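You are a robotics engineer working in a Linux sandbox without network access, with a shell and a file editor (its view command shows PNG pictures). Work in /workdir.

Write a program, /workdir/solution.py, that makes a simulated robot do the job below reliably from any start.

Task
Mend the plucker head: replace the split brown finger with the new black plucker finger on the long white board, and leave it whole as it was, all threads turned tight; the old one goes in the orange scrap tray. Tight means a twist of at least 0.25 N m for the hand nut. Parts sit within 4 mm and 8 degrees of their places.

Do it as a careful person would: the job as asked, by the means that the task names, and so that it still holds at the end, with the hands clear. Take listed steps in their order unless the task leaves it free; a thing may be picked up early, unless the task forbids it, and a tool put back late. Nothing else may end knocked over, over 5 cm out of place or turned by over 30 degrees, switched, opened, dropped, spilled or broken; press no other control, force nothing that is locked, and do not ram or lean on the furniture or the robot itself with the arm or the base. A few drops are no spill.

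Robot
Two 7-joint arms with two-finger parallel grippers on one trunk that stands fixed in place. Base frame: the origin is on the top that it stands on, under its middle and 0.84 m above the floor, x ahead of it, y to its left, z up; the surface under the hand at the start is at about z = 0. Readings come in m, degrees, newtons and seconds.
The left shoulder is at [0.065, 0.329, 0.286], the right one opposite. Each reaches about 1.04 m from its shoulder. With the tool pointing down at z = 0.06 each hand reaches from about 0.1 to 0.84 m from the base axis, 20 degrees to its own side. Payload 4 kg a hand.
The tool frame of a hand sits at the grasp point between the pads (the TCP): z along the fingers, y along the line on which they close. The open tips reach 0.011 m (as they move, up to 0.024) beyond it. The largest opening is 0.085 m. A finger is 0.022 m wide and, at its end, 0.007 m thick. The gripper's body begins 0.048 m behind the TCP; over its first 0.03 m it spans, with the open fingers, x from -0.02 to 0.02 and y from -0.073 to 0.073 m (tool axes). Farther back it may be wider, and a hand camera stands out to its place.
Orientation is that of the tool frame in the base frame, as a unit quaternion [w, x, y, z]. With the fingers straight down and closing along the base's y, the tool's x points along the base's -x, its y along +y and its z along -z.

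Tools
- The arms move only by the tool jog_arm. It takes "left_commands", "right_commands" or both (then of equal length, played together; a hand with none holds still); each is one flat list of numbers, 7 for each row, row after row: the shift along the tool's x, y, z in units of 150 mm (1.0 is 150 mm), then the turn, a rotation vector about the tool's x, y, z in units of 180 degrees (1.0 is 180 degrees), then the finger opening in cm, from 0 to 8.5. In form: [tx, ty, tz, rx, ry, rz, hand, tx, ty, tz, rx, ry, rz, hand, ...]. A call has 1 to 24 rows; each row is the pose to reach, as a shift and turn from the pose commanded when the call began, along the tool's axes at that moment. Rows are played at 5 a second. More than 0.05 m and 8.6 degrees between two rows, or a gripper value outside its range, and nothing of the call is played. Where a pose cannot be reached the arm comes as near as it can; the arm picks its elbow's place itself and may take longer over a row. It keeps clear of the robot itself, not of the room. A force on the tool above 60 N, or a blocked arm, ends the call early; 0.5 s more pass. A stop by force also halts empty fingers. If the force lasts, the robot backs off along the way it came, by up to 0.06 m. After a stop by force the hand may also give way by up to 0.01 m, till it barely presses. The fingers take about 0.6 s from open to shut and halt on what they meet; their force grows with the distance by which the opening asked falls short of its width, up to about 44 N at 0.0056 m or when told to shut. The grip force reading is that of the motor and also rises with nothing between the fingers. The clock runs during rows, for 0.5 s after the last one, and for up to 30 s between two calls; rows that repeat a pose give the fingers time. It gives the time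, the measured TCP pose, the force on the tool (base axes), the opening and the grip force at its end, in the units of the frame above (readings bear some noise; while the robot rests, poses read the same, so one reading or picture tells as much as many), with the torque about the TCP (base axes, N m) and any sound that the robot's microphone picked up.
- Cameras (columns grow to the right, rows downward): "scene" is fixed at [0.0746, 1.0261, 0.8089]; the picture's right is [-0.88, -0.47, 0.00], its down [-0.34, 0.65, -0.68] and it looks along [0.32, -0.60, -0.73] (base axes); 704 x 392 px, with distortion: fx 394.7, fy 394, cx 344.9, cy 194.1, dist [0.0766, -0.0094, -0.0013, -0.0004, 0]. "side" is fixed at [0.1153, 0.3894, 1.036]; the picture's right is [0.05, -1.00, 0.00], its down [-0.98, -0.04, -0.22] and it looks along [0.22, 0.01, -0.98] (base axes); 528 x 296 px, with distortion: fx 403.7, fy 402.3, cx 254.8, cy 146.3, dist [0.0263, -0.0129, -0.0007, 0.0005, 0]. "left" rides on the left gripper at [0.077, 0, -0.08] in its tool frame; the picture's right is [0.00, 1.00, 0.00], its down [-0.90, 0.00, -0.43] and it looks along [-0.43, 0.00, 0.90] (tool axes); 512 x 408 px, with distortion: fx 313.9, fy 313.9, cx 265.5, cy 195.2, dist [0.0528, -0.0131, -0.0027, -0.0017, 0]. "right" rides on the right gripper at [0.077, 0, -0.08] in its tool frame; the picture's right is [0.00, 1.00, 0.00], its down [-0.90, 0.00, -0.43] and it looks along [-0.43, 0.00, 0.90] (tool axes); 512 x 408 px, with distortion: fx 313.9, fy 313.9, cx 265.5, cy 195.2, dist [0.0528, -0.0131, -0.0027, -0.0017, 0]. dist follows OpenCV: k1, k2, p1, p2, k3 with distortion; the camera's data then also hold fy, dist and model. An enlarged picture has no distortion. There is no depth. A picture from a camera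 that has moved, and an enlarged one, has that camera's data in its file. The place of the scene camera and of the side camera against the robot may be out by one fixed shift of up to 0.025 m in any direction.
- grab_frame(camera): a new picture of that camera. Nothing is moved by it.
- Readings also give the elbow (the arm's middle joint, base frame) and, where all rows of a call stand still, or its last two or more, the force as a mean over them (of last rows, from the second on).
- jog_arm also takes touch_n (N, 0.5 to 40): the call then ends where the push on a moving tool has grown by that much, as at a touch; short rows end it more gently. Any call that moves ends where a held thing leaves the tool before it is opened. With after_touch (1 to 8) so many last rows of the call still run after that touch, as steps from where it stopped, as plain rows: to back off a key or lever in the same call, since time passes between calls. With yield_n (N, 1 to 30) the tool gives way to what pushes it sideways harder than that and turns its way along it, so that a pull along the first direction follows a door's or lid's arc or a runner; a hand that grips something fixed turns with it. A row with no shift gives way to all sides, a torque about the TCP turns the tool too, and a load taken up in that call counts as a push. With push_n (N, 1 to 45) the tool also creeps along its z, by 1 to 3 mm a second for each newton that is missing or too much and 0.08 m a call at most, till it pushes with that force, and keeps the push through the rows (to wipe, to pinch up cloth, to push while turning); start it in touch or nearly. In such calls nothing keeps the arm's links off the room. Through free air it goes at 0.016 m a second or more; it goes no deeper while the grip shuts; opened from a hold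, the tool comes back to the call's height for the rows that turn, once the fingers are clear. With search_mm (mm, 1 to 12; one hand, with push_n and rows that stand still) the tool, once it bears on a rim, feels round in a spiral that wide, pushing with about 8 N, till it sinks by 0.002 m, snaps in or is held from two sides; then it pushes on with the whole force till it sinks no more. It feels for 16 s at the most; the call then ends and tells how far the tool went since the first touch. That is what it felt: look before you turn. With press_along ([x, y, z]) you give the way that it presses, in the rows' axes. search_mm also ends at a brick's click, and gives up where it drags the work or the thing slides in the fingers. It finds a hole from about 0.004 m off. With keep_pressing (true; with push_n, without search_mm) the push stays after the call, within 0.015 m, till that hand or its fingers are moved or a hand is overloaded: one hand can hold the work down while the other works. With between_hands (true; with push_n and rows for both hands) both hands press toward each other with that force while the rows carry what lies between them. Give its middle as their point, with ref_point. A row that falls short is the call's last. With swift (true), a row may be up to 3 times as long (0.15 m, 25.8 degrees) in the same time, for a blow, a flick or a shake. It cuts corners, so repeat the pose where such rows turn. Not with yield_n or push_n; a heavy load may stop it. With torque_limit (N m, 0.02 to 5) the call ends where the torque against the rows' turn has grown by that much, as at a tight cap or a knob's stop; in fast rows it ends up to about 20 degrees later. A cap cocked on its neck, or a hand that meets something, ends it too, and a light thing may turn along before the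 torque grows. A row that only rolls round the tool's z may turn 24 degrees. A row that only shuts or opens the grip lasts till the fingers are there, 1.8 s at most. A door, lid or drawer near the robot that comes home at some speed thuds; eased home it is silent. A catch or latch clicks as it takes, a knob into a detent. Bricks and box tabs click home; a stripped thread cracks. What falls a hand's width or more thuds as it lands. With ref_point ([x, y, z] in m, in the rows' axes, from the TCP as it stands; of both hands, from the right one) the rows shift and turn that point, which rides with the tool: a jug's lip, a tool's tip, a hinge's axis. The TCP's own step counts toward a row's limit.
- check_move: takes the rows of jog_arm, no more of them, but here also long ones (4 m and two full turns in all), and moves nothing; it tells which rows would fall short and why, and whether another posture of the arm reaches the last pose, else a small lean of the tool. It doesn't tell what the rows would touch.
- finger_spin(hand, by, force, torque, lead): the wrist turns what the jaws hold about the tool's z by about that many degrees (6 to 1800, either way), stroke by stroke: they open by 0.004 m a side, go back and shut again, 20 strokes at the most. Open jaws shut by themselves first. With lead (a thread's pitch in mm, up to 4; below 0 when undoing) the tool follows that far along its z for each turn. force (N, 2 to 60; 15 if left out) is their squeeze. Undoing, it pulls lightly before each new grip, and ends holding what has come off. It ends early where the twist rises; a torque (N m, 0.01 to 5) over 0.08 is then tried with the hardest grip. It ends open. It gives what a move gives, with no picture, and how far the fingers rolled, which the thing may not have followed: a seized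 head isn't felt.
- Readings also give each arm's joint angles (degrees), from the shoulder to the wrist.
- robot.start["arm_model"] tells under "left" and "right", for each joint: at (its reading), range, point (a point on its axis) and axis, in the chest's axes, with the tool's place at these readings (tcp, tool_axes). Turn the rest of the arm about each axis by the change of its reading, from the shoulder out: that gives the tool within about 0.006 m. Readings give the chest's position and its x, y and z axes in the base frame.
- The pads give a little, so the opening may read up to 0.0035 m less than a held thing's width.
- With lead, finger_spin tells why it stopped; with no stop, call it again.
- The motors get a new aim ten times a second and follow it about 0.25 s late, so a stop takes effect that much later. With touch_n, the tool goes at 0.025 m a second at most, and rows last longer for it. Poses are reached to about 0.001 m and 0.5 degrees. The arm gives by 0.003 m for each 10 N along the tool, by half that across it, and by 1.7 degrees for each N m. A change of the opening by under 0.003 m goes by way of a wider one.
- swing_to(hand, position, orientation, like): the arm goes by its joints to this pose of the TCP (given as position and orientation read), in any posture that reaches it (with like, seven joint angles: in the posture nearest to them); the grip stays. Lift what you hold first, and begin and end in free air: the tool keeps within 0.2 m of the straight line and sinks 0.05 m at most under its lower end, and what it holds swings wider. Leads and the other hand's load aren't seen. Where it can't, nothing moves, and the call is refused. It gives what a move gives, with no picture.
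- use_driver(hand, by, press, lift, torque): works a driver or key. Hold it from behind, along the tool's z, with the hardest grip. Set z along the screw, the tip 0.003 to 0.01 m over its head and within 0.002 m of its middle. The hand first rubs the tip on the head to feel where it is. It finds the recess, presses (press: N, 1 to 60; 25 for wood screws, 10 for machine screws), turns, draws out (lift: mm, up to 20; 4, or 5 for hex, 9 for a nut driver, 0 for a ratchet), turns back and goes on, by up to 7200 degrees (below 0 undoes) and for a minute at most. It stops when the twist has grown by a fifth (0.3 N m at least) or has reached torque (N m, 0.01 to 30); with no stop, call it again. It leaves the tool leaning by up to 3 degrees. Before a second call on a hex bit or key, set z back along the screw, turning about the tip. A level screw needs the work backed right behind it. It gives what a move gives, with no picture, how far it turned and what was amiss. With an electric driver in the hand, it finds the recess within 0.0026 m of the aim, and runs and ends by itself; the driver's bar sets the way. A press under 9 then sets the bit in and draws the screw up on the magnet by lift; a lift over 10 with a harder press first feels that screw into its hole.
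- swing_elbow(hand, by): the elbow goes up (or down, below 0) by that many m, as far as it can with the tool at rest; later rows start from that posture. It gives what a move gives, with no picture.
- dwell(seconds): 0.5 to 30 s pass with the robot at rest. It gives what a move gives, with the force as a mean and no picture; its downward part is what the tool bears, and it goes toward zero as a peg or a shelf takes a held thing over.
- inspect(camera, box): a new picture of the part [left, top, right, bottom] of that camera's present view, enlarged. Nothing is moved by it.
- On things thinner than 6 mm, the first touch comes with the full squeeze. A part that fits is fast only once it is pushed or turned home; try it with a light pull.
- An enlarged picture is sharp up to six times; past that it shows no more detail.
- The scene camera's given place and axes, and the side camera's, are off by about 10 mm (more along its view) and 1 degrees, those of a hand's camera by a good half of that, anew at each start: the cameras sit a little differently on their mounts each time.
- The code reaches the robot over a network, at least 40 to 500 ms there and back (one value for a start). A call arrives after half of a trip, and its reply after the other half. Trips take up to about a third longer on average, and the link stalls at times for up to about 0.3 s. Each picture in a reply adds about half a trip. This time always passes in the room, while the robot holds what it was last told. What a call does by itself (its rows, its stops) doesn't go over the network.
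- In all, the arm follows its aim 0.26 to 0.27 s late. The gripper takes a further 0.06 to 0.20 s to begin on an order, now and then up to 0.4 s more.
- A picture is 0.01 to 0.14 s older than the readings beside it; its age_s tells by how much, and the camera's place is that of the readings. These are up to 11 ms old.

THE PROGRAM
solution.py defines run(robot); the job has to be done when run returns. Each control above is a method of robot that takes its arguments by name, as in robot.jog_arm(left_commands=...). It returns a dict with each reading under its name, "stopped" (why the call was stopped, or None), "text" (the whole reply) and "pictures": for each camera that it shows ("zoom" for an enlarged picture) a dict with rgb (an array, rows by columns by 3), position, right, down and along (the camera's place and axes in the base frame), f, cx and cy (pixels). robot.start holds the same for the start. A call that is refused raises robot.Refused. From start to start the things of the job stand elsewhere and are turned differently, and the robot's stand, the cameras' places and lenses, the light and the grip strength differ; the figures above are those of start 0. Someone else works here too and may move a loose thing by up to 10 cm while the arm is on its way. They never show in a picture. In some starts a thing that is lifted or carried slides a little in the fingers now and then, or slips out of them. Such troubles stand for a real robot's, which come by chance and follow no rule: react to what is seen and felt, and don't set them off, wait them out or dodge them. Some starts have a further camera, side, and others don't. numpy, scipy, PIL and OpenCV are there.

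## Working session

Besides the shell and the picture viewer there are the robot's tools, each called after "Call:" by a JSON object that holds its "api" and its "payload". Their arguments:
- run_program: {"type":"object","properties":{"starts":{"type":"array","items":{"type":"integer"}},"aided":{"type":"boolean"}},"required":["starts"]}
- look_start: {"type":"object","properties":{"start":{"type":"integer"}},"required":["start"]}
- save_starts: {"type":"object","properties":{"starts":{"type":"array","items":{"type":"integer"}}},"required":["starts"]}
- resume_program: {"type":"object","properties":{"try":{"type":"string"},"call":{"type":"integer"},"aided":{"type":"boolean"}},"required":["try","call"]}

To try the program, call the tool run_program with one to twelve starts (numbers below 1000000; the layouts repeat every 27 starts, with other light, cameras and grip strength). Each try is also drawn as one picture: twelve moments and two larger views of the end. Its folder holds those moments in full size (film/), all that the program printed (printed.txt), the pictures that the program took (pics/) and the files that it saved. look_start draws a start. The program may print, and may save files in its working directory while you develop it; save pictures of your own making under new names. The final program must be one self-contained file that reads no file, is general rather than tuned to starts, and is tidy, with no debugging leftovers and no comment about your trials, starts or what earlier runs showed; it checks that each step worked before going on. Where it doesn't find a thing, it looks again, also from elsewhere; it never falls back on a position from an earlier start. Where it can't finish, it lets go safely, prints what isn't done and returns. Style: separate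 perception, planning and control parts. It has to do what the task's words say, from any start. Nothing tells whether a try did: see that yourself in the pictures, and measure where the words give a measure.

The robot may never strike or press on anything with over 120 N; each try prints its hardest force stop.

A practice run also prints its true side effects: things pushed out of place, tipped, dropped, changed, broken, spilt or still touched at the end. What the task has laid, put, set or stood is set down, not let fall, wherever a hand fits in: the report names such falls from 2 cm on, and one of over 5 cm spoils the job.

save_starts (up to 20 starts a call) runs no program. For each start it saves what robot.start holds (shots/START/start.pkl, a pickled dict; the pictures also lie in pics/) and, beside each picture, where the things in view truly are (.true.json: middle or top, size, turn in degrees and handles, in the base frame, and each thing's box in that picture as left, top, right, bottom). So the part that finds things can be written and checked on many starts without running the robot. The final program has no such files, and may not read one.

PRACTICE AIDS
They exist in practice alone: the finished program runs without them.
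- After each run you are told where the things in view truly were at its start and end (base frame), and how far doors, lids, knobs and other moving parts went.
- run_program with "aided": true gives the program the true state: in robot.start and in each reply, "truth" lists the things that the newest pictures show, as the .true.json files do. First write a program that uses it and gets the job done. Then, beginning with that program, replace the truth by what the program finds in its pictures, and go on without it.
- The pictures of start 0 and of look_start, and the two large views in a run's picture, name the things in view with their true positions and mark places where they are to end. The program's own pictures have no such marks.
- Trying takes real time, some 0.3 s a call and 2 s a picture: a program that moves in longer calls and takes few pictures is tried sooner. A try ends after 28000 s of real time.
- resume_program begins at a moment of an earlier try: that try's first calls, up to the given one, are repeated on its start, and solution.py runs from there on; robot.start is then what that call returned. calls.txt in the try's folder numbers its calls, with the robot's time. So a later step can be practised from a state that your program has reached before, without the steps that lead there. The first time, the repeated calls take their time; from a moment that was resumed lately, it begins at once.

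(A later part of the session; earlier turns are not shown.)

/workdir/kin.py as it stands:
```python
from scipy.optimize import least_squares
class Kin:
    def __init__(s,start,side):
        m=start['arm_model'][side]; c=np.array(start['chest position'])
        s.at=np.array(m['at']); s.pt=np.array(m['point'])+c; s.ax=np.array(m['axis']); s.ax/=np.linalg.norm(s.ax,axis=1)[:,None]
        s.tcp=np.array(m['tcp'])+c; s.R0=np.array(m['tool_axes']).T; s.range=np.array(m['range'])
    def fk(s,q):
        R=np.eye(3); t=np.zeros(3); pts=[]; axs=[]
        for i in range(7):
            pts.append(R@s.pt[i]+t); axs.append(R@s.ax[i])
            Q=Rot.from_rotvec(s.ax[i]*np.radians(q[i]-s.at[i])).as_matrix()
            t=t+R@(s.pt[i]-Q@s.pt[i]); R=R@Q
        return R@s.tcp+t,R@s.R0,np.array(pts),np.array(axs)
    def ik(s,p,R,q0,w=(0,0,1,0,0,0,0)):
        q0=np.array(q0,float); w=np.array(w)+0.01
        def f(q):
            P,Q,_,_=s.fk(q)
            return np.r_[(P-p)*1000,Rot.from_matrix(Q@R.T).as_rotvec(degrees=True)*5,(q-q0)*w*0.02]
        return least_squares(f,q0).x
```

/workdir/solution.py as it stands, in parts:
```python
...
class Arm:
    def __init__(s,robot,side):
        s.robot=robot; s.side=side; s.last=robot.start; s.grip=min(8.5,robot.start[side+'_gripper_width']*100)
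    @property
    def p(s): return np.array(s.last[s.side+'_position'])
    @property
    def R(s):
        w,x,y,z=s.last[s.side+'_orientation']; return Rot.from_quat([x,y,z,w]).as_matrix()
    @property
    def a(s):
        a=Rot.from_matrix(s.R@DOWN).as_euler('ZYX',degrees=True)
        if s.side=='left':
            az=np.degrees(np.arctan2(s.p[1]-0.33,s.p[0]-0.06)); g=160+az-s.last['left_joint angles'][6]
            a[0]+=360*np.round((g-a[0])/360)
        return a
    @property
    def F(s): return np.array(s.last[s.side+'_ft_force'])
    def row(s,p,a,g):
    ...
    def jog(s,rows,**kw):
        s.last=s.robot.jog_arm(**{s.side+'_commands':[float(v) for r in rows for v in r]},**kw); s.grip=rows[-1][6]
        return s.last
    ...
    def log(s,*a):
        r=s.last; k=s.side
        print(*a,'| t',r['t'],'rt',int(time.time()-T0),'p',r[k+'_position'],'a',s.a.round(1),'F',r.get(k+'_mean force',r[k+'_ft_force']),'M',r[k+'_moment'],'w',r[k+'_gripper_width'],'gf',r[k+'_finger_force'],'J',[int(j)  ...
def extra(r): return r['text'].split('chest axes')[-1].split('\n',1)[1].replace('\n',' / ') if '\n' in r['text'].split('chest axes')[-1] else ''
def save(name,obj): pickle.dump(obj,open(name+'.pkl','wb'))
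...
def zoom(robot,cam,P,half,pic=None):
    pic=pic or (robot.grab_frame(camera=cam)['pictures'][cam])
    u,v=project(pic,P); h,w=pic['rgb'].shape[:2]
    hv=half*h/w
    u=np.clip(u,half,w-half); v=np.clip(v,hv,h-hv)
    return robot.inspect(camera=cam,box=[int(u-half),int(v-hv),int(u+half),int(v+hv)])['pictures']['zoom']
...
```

View /workdir/tmp/a.png

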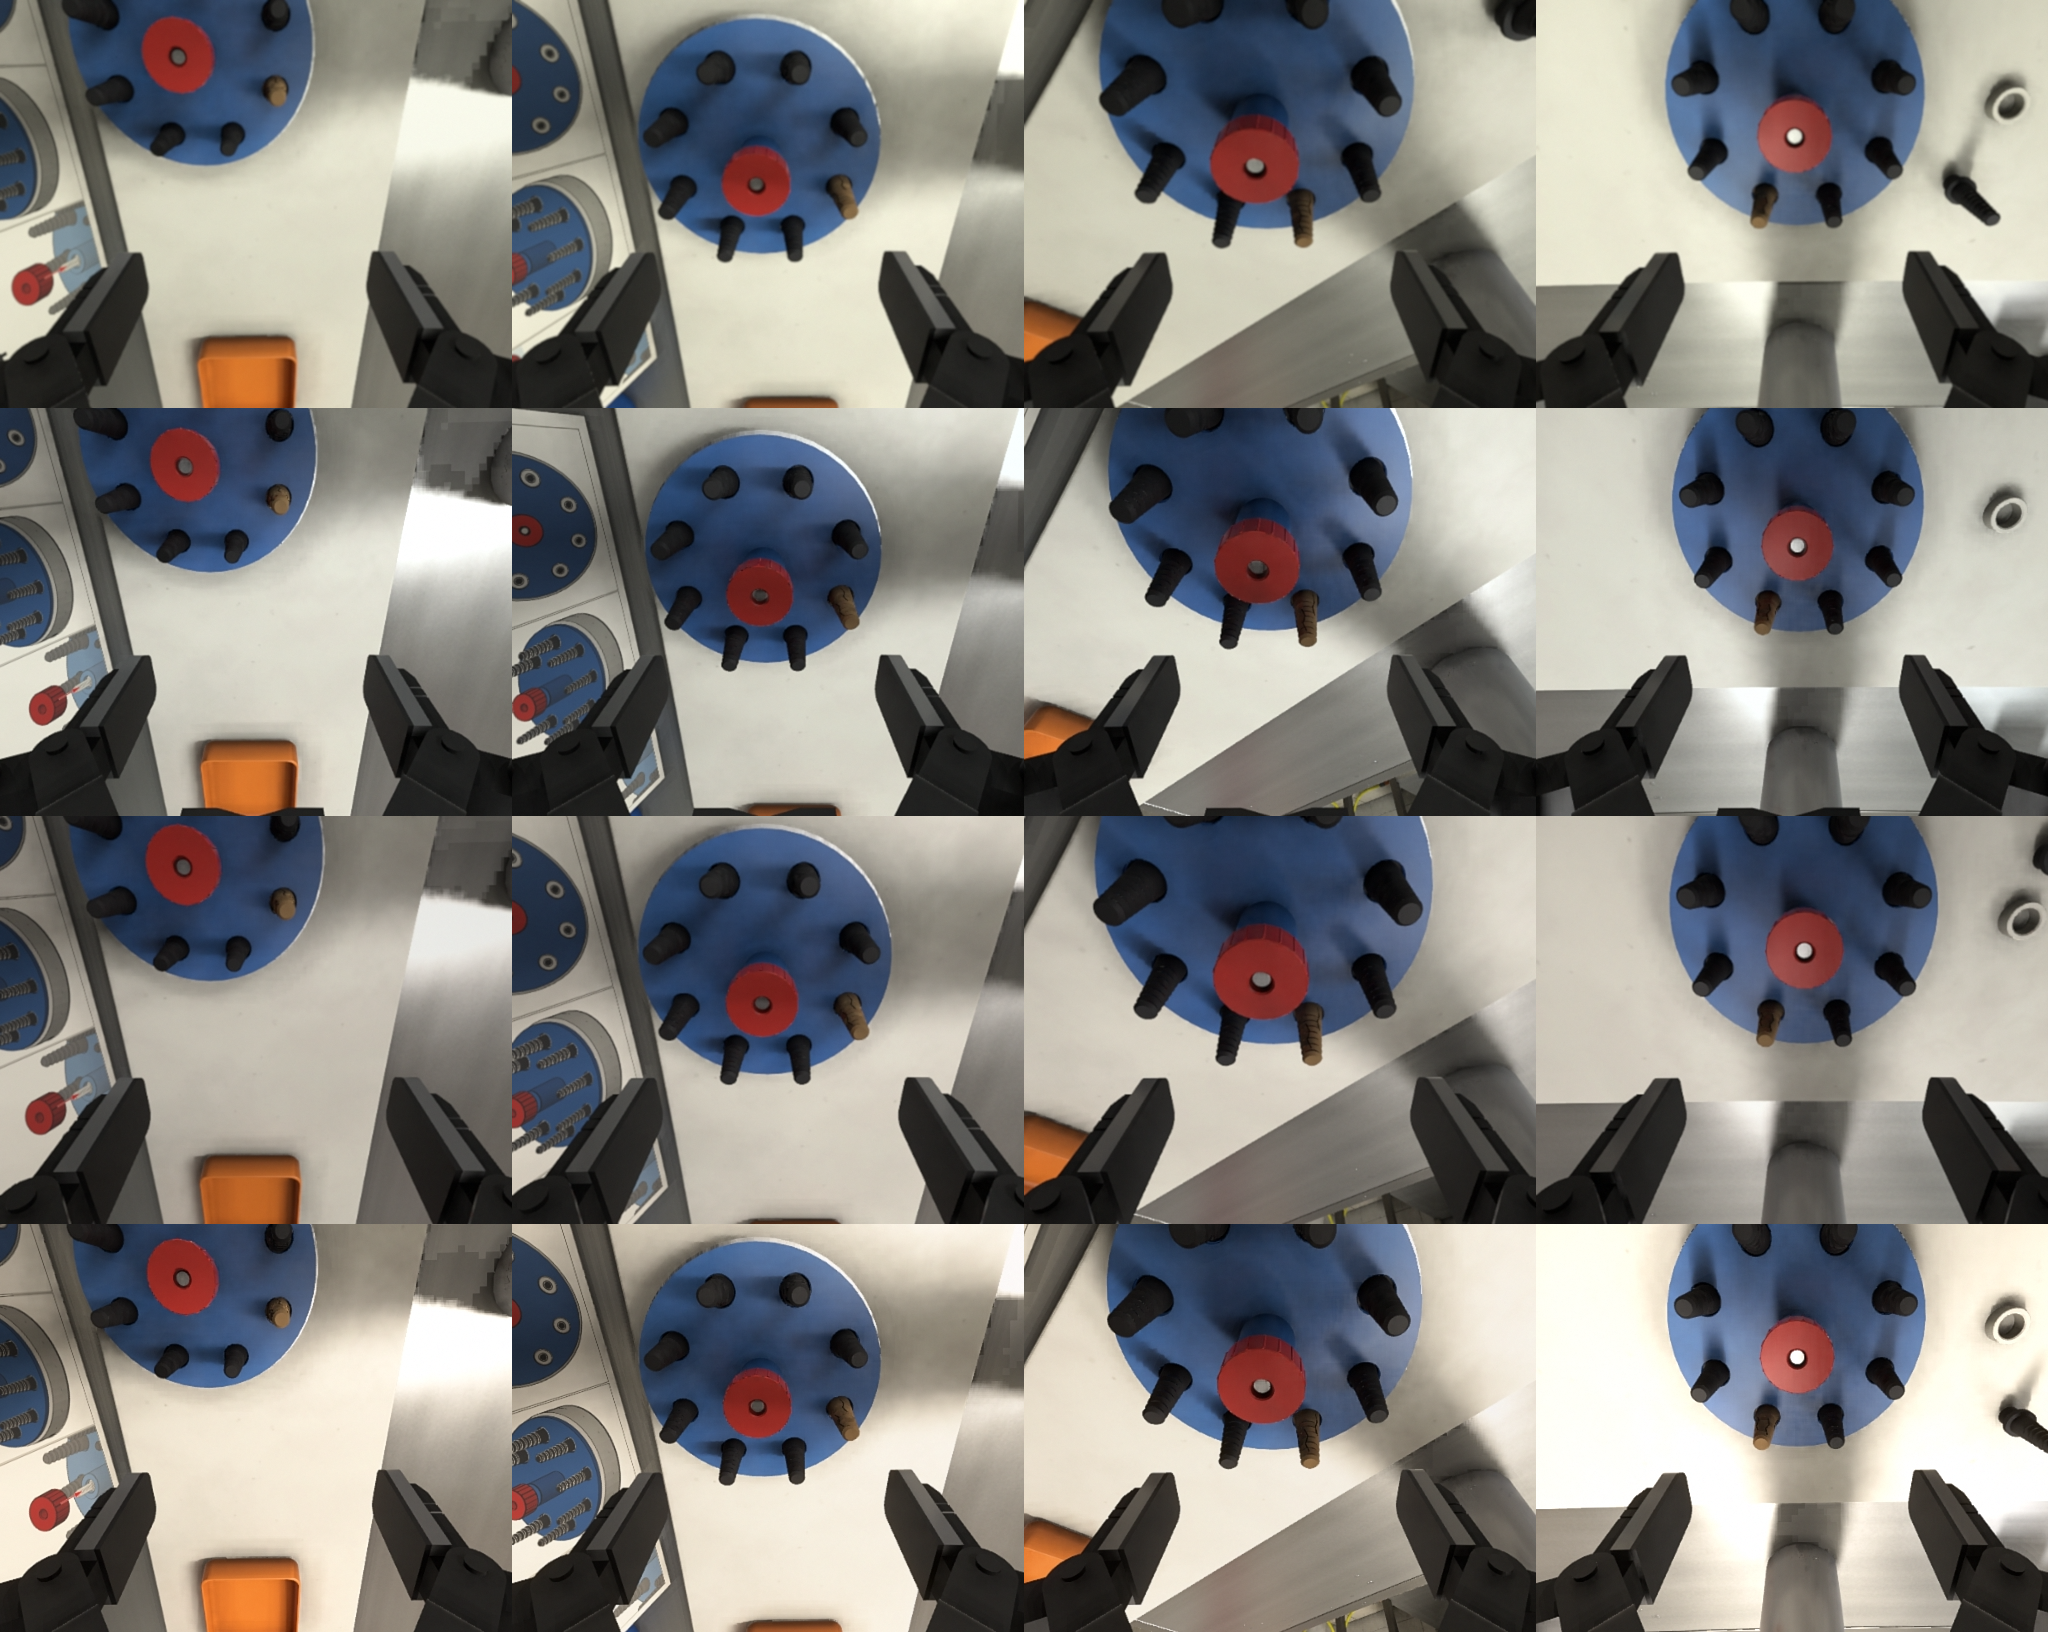

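```bash
cd /workdir && cat > lib1.py <<'E'
import numpy as np, cv2, pickle, time
from scipy.spatial.transform import Rotation as Rot
np.set_printoptions(suppress=True,precision=4,linewidth=200)
DOWN=np.array([[-1.,0,0],[0,1,0],[0,0,-1]])
T0=time.time()
LOG=open('log.txt','w')
def log(*a):
    print(*a,file=LOG); LOG.flush()
def rot(a): return Rot.from_euler('ZYX',a,degrees=True).as_matrix()@DOWN
class Arm:
    def __init__(s,robot,side):
        s.robot=robot; s.side=side; s.last=robot.start; s.grip=min(8.5,robot.start[side+'_gripper_width']*100)
        s.reset()
    def reset(s): s.cp,s.ca=s.p,s.a
    @property
    def p(s): return np.array(s.last[s.side+'_position'])
    @property
    def R(s):
        w,x,y,z=s.last[s.side+'_orientation']; return Rot.from_quat([x,y,z,w]).as_matrix()
    @property
    def a(s):
        a=Rot.from_matrix(s.R@DOWN).as_euler('ZYX',degrees=True)
        if s.side=='left':
            az=np.degrees(np.arctan2(s.p[1]-0.33,s.p[0]-0.06)); g=170+az-s.last['left_joint angles'][6]
            a[0]+=360*np.round((g-a[0])/360)
        return a
    @property
    def F(s): return np.array(s.last.get(s.side+'_mean force',s.last[s.side+'_ft_force']))
    @property
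    def w(s): return s.last[s.side+'_gripper_width']
    def play(s,poses,g,**kw):
        R=rot(s.ca)
        rows=[[*(R.T@(np.array(p)-s.cp)/0.15),*(Rot.from_matrix(R.T@rot(a)).as_rotvec(degrees=True)/180),g] for p,a in poses]
        s.last=s.robot.jog_arm(**{s.side+'_commands':[float(v) for r in rows for v in r]},**kw); s.grip=g
        if s.last['stopped'] or 'push_n' in kw or 'yield_n' in kw:
            s.cp=s.p
            if np.abs(poses[-1][1]-s.ca).max()>0.5 or 'yield_n' in kw: s.ca=s.a
        else: s.cp,s.ca=np.array(poses[-1][0]),np.array(poses[-1][1])
        return s.last
    def go(s,p,yaw=None,pitch=0,step=0.04,turn=7.5,grip=None,**kw):
        p=np.array(p,float); a1=np.array([s.ca[0] if yaw is None else yaw,pitch,0.]); g=s.grip if grip is None else grip
        for _ in range(5):
            p0,a0=s.cp,s.ca
            n=int(max(1,np.ceil(np.linalg.norm(p-p0)/step),np.ceil(np.linalg.norm(a1-a0)/turn)))
            r=s.play([(p0+(p-p0)*k/n,a0+(a1-a0)*k/n) for k in range(1,min(n,24)+1)],g,**kw)
            if n<=24 or r['stopped']: break
        s.log('go',np.round(p,4),a1[:2].round(1),kw or '')
        if not r['stopped'] and not kw and np.linalg.norm(s.p-p)>0.012: log(r['text']); raise RuntimeError('short')
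        return r
    def hand(s,w,n=1,**kw):
        r=s.play([(s.cp,s.ca)]*n,w,**kw); s.log('hand',w,kw or ''); return r
    def call(s,name,**kw):
        s.last=getattr(s.robot,name)(hand=s.side,**kw); s.reset(); s.log(name,kw); return s.last
    def log(s,*a):
        r=s.last; k=s.side
        log(*a,'| t',r['t'],'p',r[k+'_position'],'e',((s.p-s.cp)*1000).round(1),'ea',(s.a-s.ca).round(1),'F',s.F.round(1),'M',r[k+'_moment'],'w',s.w,'gf',r[k+'_finger_force'],'J',[int(j) for j in r.get(k+'_joint angles')],(r['stopped'] or ''), extra(r))
def extra(r): return r['text'].split('chest axes')[-1].split('\n',1)[1].replace('\n',' / ') if '\n' in r['text'].split('chest axes')[-1] else ''
def save(name,obj): pickle.dump(obj,open(name+'.pkl','wb'))
def project(pic,P):
    d=np.array(P)-pic['position']; z=d@pic['along']
    return np.array([pic['cx']+pic['f']*(d@pic['right'])/z, pic['cy']+pic.get('fy',pic['f'])*(d@pic['down'])/z])
def zoom(robot,cam,P,half,pic=None):
    pic=pic or (robot.grab_frame(camera=cam)['pictures'][cam])
    u,v=project(pic,P); h,w=pic['rgb'].shape[:2]
    hv=half*h/w
    u=np.clip(u,half,w-half); v=np.clip(v,hv,h-hv)
    return robot.inspect(camera=cam,box=[int(u-half),int(v-hv),int(u+half),int(v+hv)])['pictures']['zoom']
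E
cat > ex.py <<'E'
def azim(p): return np.degrees(np.arctan2(p[1]-0.33,p[0]-0.06))
def run(robot):
    L=Arm(robot,'left'); Rr=Arm(robot,'right'); K=Kin(robot.start,'left')
    out=[]; W={}
    def note(tr):
        for t in tr:
            n=t['name']
            if n=='black plucker finger':
                h=W.get('plucker hub',{'centre':[.37,.33]})['centre']; c=t['centre']
                a=np.degrees(np.arctan2(c[1]-h[1],c[0]-h[0]))
                if abs(np.hypot(c[0]-h[0],c[1]-h[1])-0.068)<0.004 and abs(c[2]-0.064)<0.002 and abs(a-157.5)>15: continue
            W[n]=t
    def C(n): return np.array(W[n].get('centre',W[n].get('top')))
    def shot(tag,P=None,half=None,names=()):
        g=robot.grab_frame(camera='left'); pic=g['pictures']['left']; note(g['truth'])
        d=dict(tag=tag,pic=pic,truth=g['truth'],p=L.p,R=L.R,w=L.w)
        if P is not None: d['zoom']=zoom(robot,'left',P,half,pic)
        out.append(d); save('out',out)
        log('   shot',len(out)-1,tag,[(n[-8:],W[n].get('centre'),W[n].get('yaw'),W[n].get('tilt')) for n in names])
    NUT,PL,HUB,BR,SP,TR='hand nut','finger plate','plucker hub','split brown finger','black plucker finger','plucker scrap'
    note(robot.start['truth'])
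    Rr.go([0.30,-0.2,0.34])
    p=np.array([0.32,0.40,0.24]); R=rot([90,0,0]); q=K.ik(p,R,[-15,0,0,120,0,60,105])
    x,y,z,w=Rot.from_matrix(R).as_quat()
    L.call('swing_to',position=list(p),orientation=[w,x,y,z],like=[float(a) for a in q]); L.cp=p; L.ca=np.array([90.,0,0])
    shot('survey')
    L.go([0.30,0.33,0.28],180); shot('survey',names=(SP,))
    H=C(HUB)[:2]
    L.go([*H,0.15],180,grip=5.5); shot('nut pre',names=(NUT,))
    L.go([*H,0.113],step=0.02)
    for k in range(5):
        r=L.call('finger_spin',by=-1800,lead=-1.5,force=25); note(r['truth']); log('   ',W[NUT],W[HUB])
        if 'come off' in (r['stopped'] or ''): break
    L.grip=0
    L.go([*H,0.15]); shot('nut held',L.p+0.014*L.R[:,2],90,names=(NUT,))
    N=np.array([0.40,0.49])
    L.go([*N,0.15],180+azim(N)); L.go([*N,0.05]); shot('nut held',names=(NUT,))
    L.go([*N,0.03],step=0.004,touch_n=3); L.hand(5.5); L.go([*N,0.15]); shot('nut down',names=(NUT,))
    L.go([*H,0.15],180,grip=4.5); shot('plate pre',names=(PL,HUB))
    L.go([*H,0.086],step=0.02); L.hand(0); L.go([*H,0.155],step=0.02); shot('plate held',names=(PL,HUB))
    P=np.array([0.29,0.585])
    L.go([*P,0.155],225); L.go([*P,0.06]); shot('plate held',names=(PL,)); L.go([*P,0.04],step=0.004,touch_n=4); L.hand(4.5); L.go([*P,0.15]); shot('plate down',names=(PL,))
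    L.go([0.33,0.33,0.2],180); shot('bare',names=(HUB,BR))
    B=C(BR)[:2]
    L.go([*B,0.14],157.5,grip=3.5); shot('brown pre',C(BR),90,names=(BR,))
    L.go([*B,0.088],step=0.02); L.hand(0); L.go([*B,0.175],step=0.02); shot('brown held',L.p+0.02*L.R[:,2],90,names=(BR,))
    T=C(TR)[:2]
    L.go([*T,0.175],225); shot('tray',names=(BR,TR)); L.go([*T,0.088]); L.go([*T,0.06],step=0.004,touch_n=3); L.hand(3); L.go([*T,0.16],step=0.02); shot('brown down',names=(BR,TR))
    L.go([0.30,0.33,0.24],180); shot('survey',names=(SP,HUB))
    for k in range(3):
        c=C(SP); az=azim(c); r=np.hypot(c[1]-0.33,c[0]-0.06)
        pitch=0 if c[0]<0.37 else np.degrees(np.arcsin((c[0]-0.365)/0.31/np.cos(np.radians(az))))
        if r<0.25: pitch=-np.degrees(np.arcsin((0.255-r)/0.31))
        yaw=180+az; zt=rot([yaw,pitch,0])[:,2]; G=c+[0,0,0.0]-0.018*zt
        L.go(G+[0,0,0.09],yaw,pitch,grip=3.5); shot('spare pre',c,90,names=(SP,))
        if np.linalg.norm(C(SP)-c)<0.003: break
    L.go(G,yaw,pitch,step=0.02); L.hand(0); L.go(G+[0,0,0.11],yaw,pitch,step=0.02); shot('spare held',L.p+0.02*L.R[:,2],90,names=(SP,))
    rel=L.R.T@(C(SP)-L.p); log('rel',rel)
    yaw=157.5; R=rot([yaw,pitch,0]); S=np.array([*B,0.064])-R@rel
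    L.go(S+[0,0,0.10],yaw,pitch); L.go(S+[0,0,0.025],yaw,pitch); shot('over socket',np.array([*B,0.045]),90,names=(SP,HUB))
    L.go(S+[0,0,-0.005],yaw,pitch,step=0.004,touch_n=4); shot('in socket',names=(SP,HUB))
    L.hand(3); L.go(S+[0,0,0.09],yaw,pitch,step=0.02); shot('inserted',names=(SP,HUB))
    L.go([*P,0.17],225,grip=4.5); shot('plate pre',names=(PL,))
    P=C(PL)[:2]; L.go([*P,0.12]); L.go([*P,0.051],step=0.02); L.hand(0); L.go([*P,0.16],step=0.02); shot('plate held',names=(PL,))
    H=C(HUB)[:2]
    L.go([*H,0.16],180); shot('plate over',names=(PL,HUB))
    H2=L.cp[:2]+H-C(PL)[:2]; y2=180+W[HUB]['yaw']-W[PL]['yaw']
    L.go([*H2,0.15],y2); shot('plate over',names=(PL,HUB))
    L.go([*H2,0.08],step=0.004,touch_n=5); shot('plate on',names=(PL,HUB,SP))
    L.hand(4.5); L.go([*H2,0.17],step=0.02); shot('plate on',names=(PL,HUB,SP))
    L.go([*N,0.15],180+azim(N),grip=5.5); shot('nut pre',names=(NUT,))
    N=C(NUT)[:2]; L.go([*N,0.06]); L.go([*N,0.040],step=0.02); L.hand(0); L.go([*N,0.15],step=0.02); shot('nut held',names=(NUT,))
    H=C(HUB)[:2]
    L.go([*H,0.14],180); shot('nut over',L.p+0.014*L.R[:,2],90,names=(NUT,HUB))
    H2=L.cp[:2]+H-C(NUT)[:2]
    L.go([*H2,0.135]); shot('nut over',names=(NUT,HUB))
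    L.go([*H2,0.115],step=0.003,touch_n=4); shot('nut on',names=(NUT,HUB))
    for k in range(5):
        r=L.call('finger_spin',by=1800,lead=1.5,force=20,torque=0.4); note(r['truth']); log('   ',W[NUT],W[HUB])
        if r['stopped']: break
    L.grip=5.5; L.go([*L.p[:2],0.2]); L.go([0.32,0.33,0.25],180); shot('end',names=(NUT,HUB,PL,SP))
E
cat lib1.py kin.py ex.py > solution.py
```

```text
(no output)
```

Call:
{"api": "run_program", "payload": {"starts": [0], "aided": true}}

```text
start 0: the program crashed; ended at 300 s after 83 calls; force stops 0; side effects: plucker base was pushed out of place; picture: runs/011_start0/film.png
truly, at the start (base frame, m): black plucker finger middle [0.396, 0.267, 0.064], turned -90.0 degrees; black plucker finger middle [0.433, 0.304, 0.064], turned -90.0 degrees; black plucker finger middle [0.433, 0.356, 0.064], turned -90.0 degrees; black plucker finger middle [0.396, 0.393, 0.064], turned -90.0 degrees; black plucker finger middle [0.344, 0.393, 0.064], turned -90.0 degrees; black plucker finger middle [0.299, 0.186, 0.049], turned -97.0 degrees; black plucker finger middle [0.307, 0.304, 0.064], turned -90.0 degrees; black plucker finger middle [0.344, 0.267, 0.064], turned -90.0 degrees; finger plate middle [0.37, 0.33, 0.069], turned -90.0 degrees; hand nut middle [0.37, 0.33, 0.1], turned -90.0 degrees; split brown finger middle [0.307, 0.356, 0.064], turned -90.0 degrees; plucker scrap top [0.34, 0.77, 0.018], turned -90.0 degrees; spice jar middle [0.58, 0.37, 0.54], turned -90.0 degrees; spray bottle trigger middle [0.613, 0.07, 0.225], turned to -0.0 degrees (shut 0.0, open 20.0); measuring jug middle [0.51, -0.07, 0.073], turned -90.0 degrees; plucker hub middle [0.37, 0.33, 0.061], turned -90.0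 degrees
truly, at the end (base frame, m): black plucker finger middle [0.326, 0.319, 0.064], turned -121.0 degrees; black plucker finger middle [0.376, 0.331, 0.064], turned -120.0 degrees; black plucker finger middle [0.404, 0.375, 0.064], turned -120.0 degrees; black plucker finger middle [0.401, 0.464, 0.051], turned 52.0 degrees; black plucker finger middle [0.348, 0.453, 0.064], turned -121.0 degrees; black plucker finger middle [0.299, 0.186, 0.049], turned -97.0 degrees; black plucker finger middle [0.303, 0.329, 0.079], turned -157.0 degrees; black plucker finger middle [0.282, 0.347, 0.064], turned -127.0 degrees; finger plate middle [0.442, 0.777, 0.055], turned -65.0 degrees; hand nut middle [0.399, 0.491, 0.025], turned -149.0 degrees; split brown finger middle [0.358, 0.769, 0.048], turned -60.0 degrees; plucker scrap top [0.339, 0.771, 0.018], turned -90.0 degrees; tomato middle [0.27, -0.18, 0.029], turned 0.0 degrees; tomato middle [0.36, -0.19, 0.03], turned 40.0 degrees; measuring jug middle [0.51, -0.07, 0.073], turned -90.0 degrees; tomato middle [0.27, -0.27, 0.029], turned 80.0 degrees
truly, parts that move: spray bottle trigger turns from 0 (shut) to 20 (open) degrees: -0 at the start, -0 to -0 on the way, -0 at the end
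Traceback (most recent call last):
  File "solution.py", line 154, in run
    L.go([*H2,0.15],y2); shot('plate over',names=(PL,HUB))
    ~~~~^^^^^^^^^^^^^^^
  File "solution.py", line 48, in go
    if not r['stopped'] and not kw and np.linalg.norm(s.p-p)>0.012: log(r['text']); raise RuntimeError('short')
                                                                                    ^^^^^^^^^^^^^^^^^^^^^^^^^^^
RuntimeError: short
```

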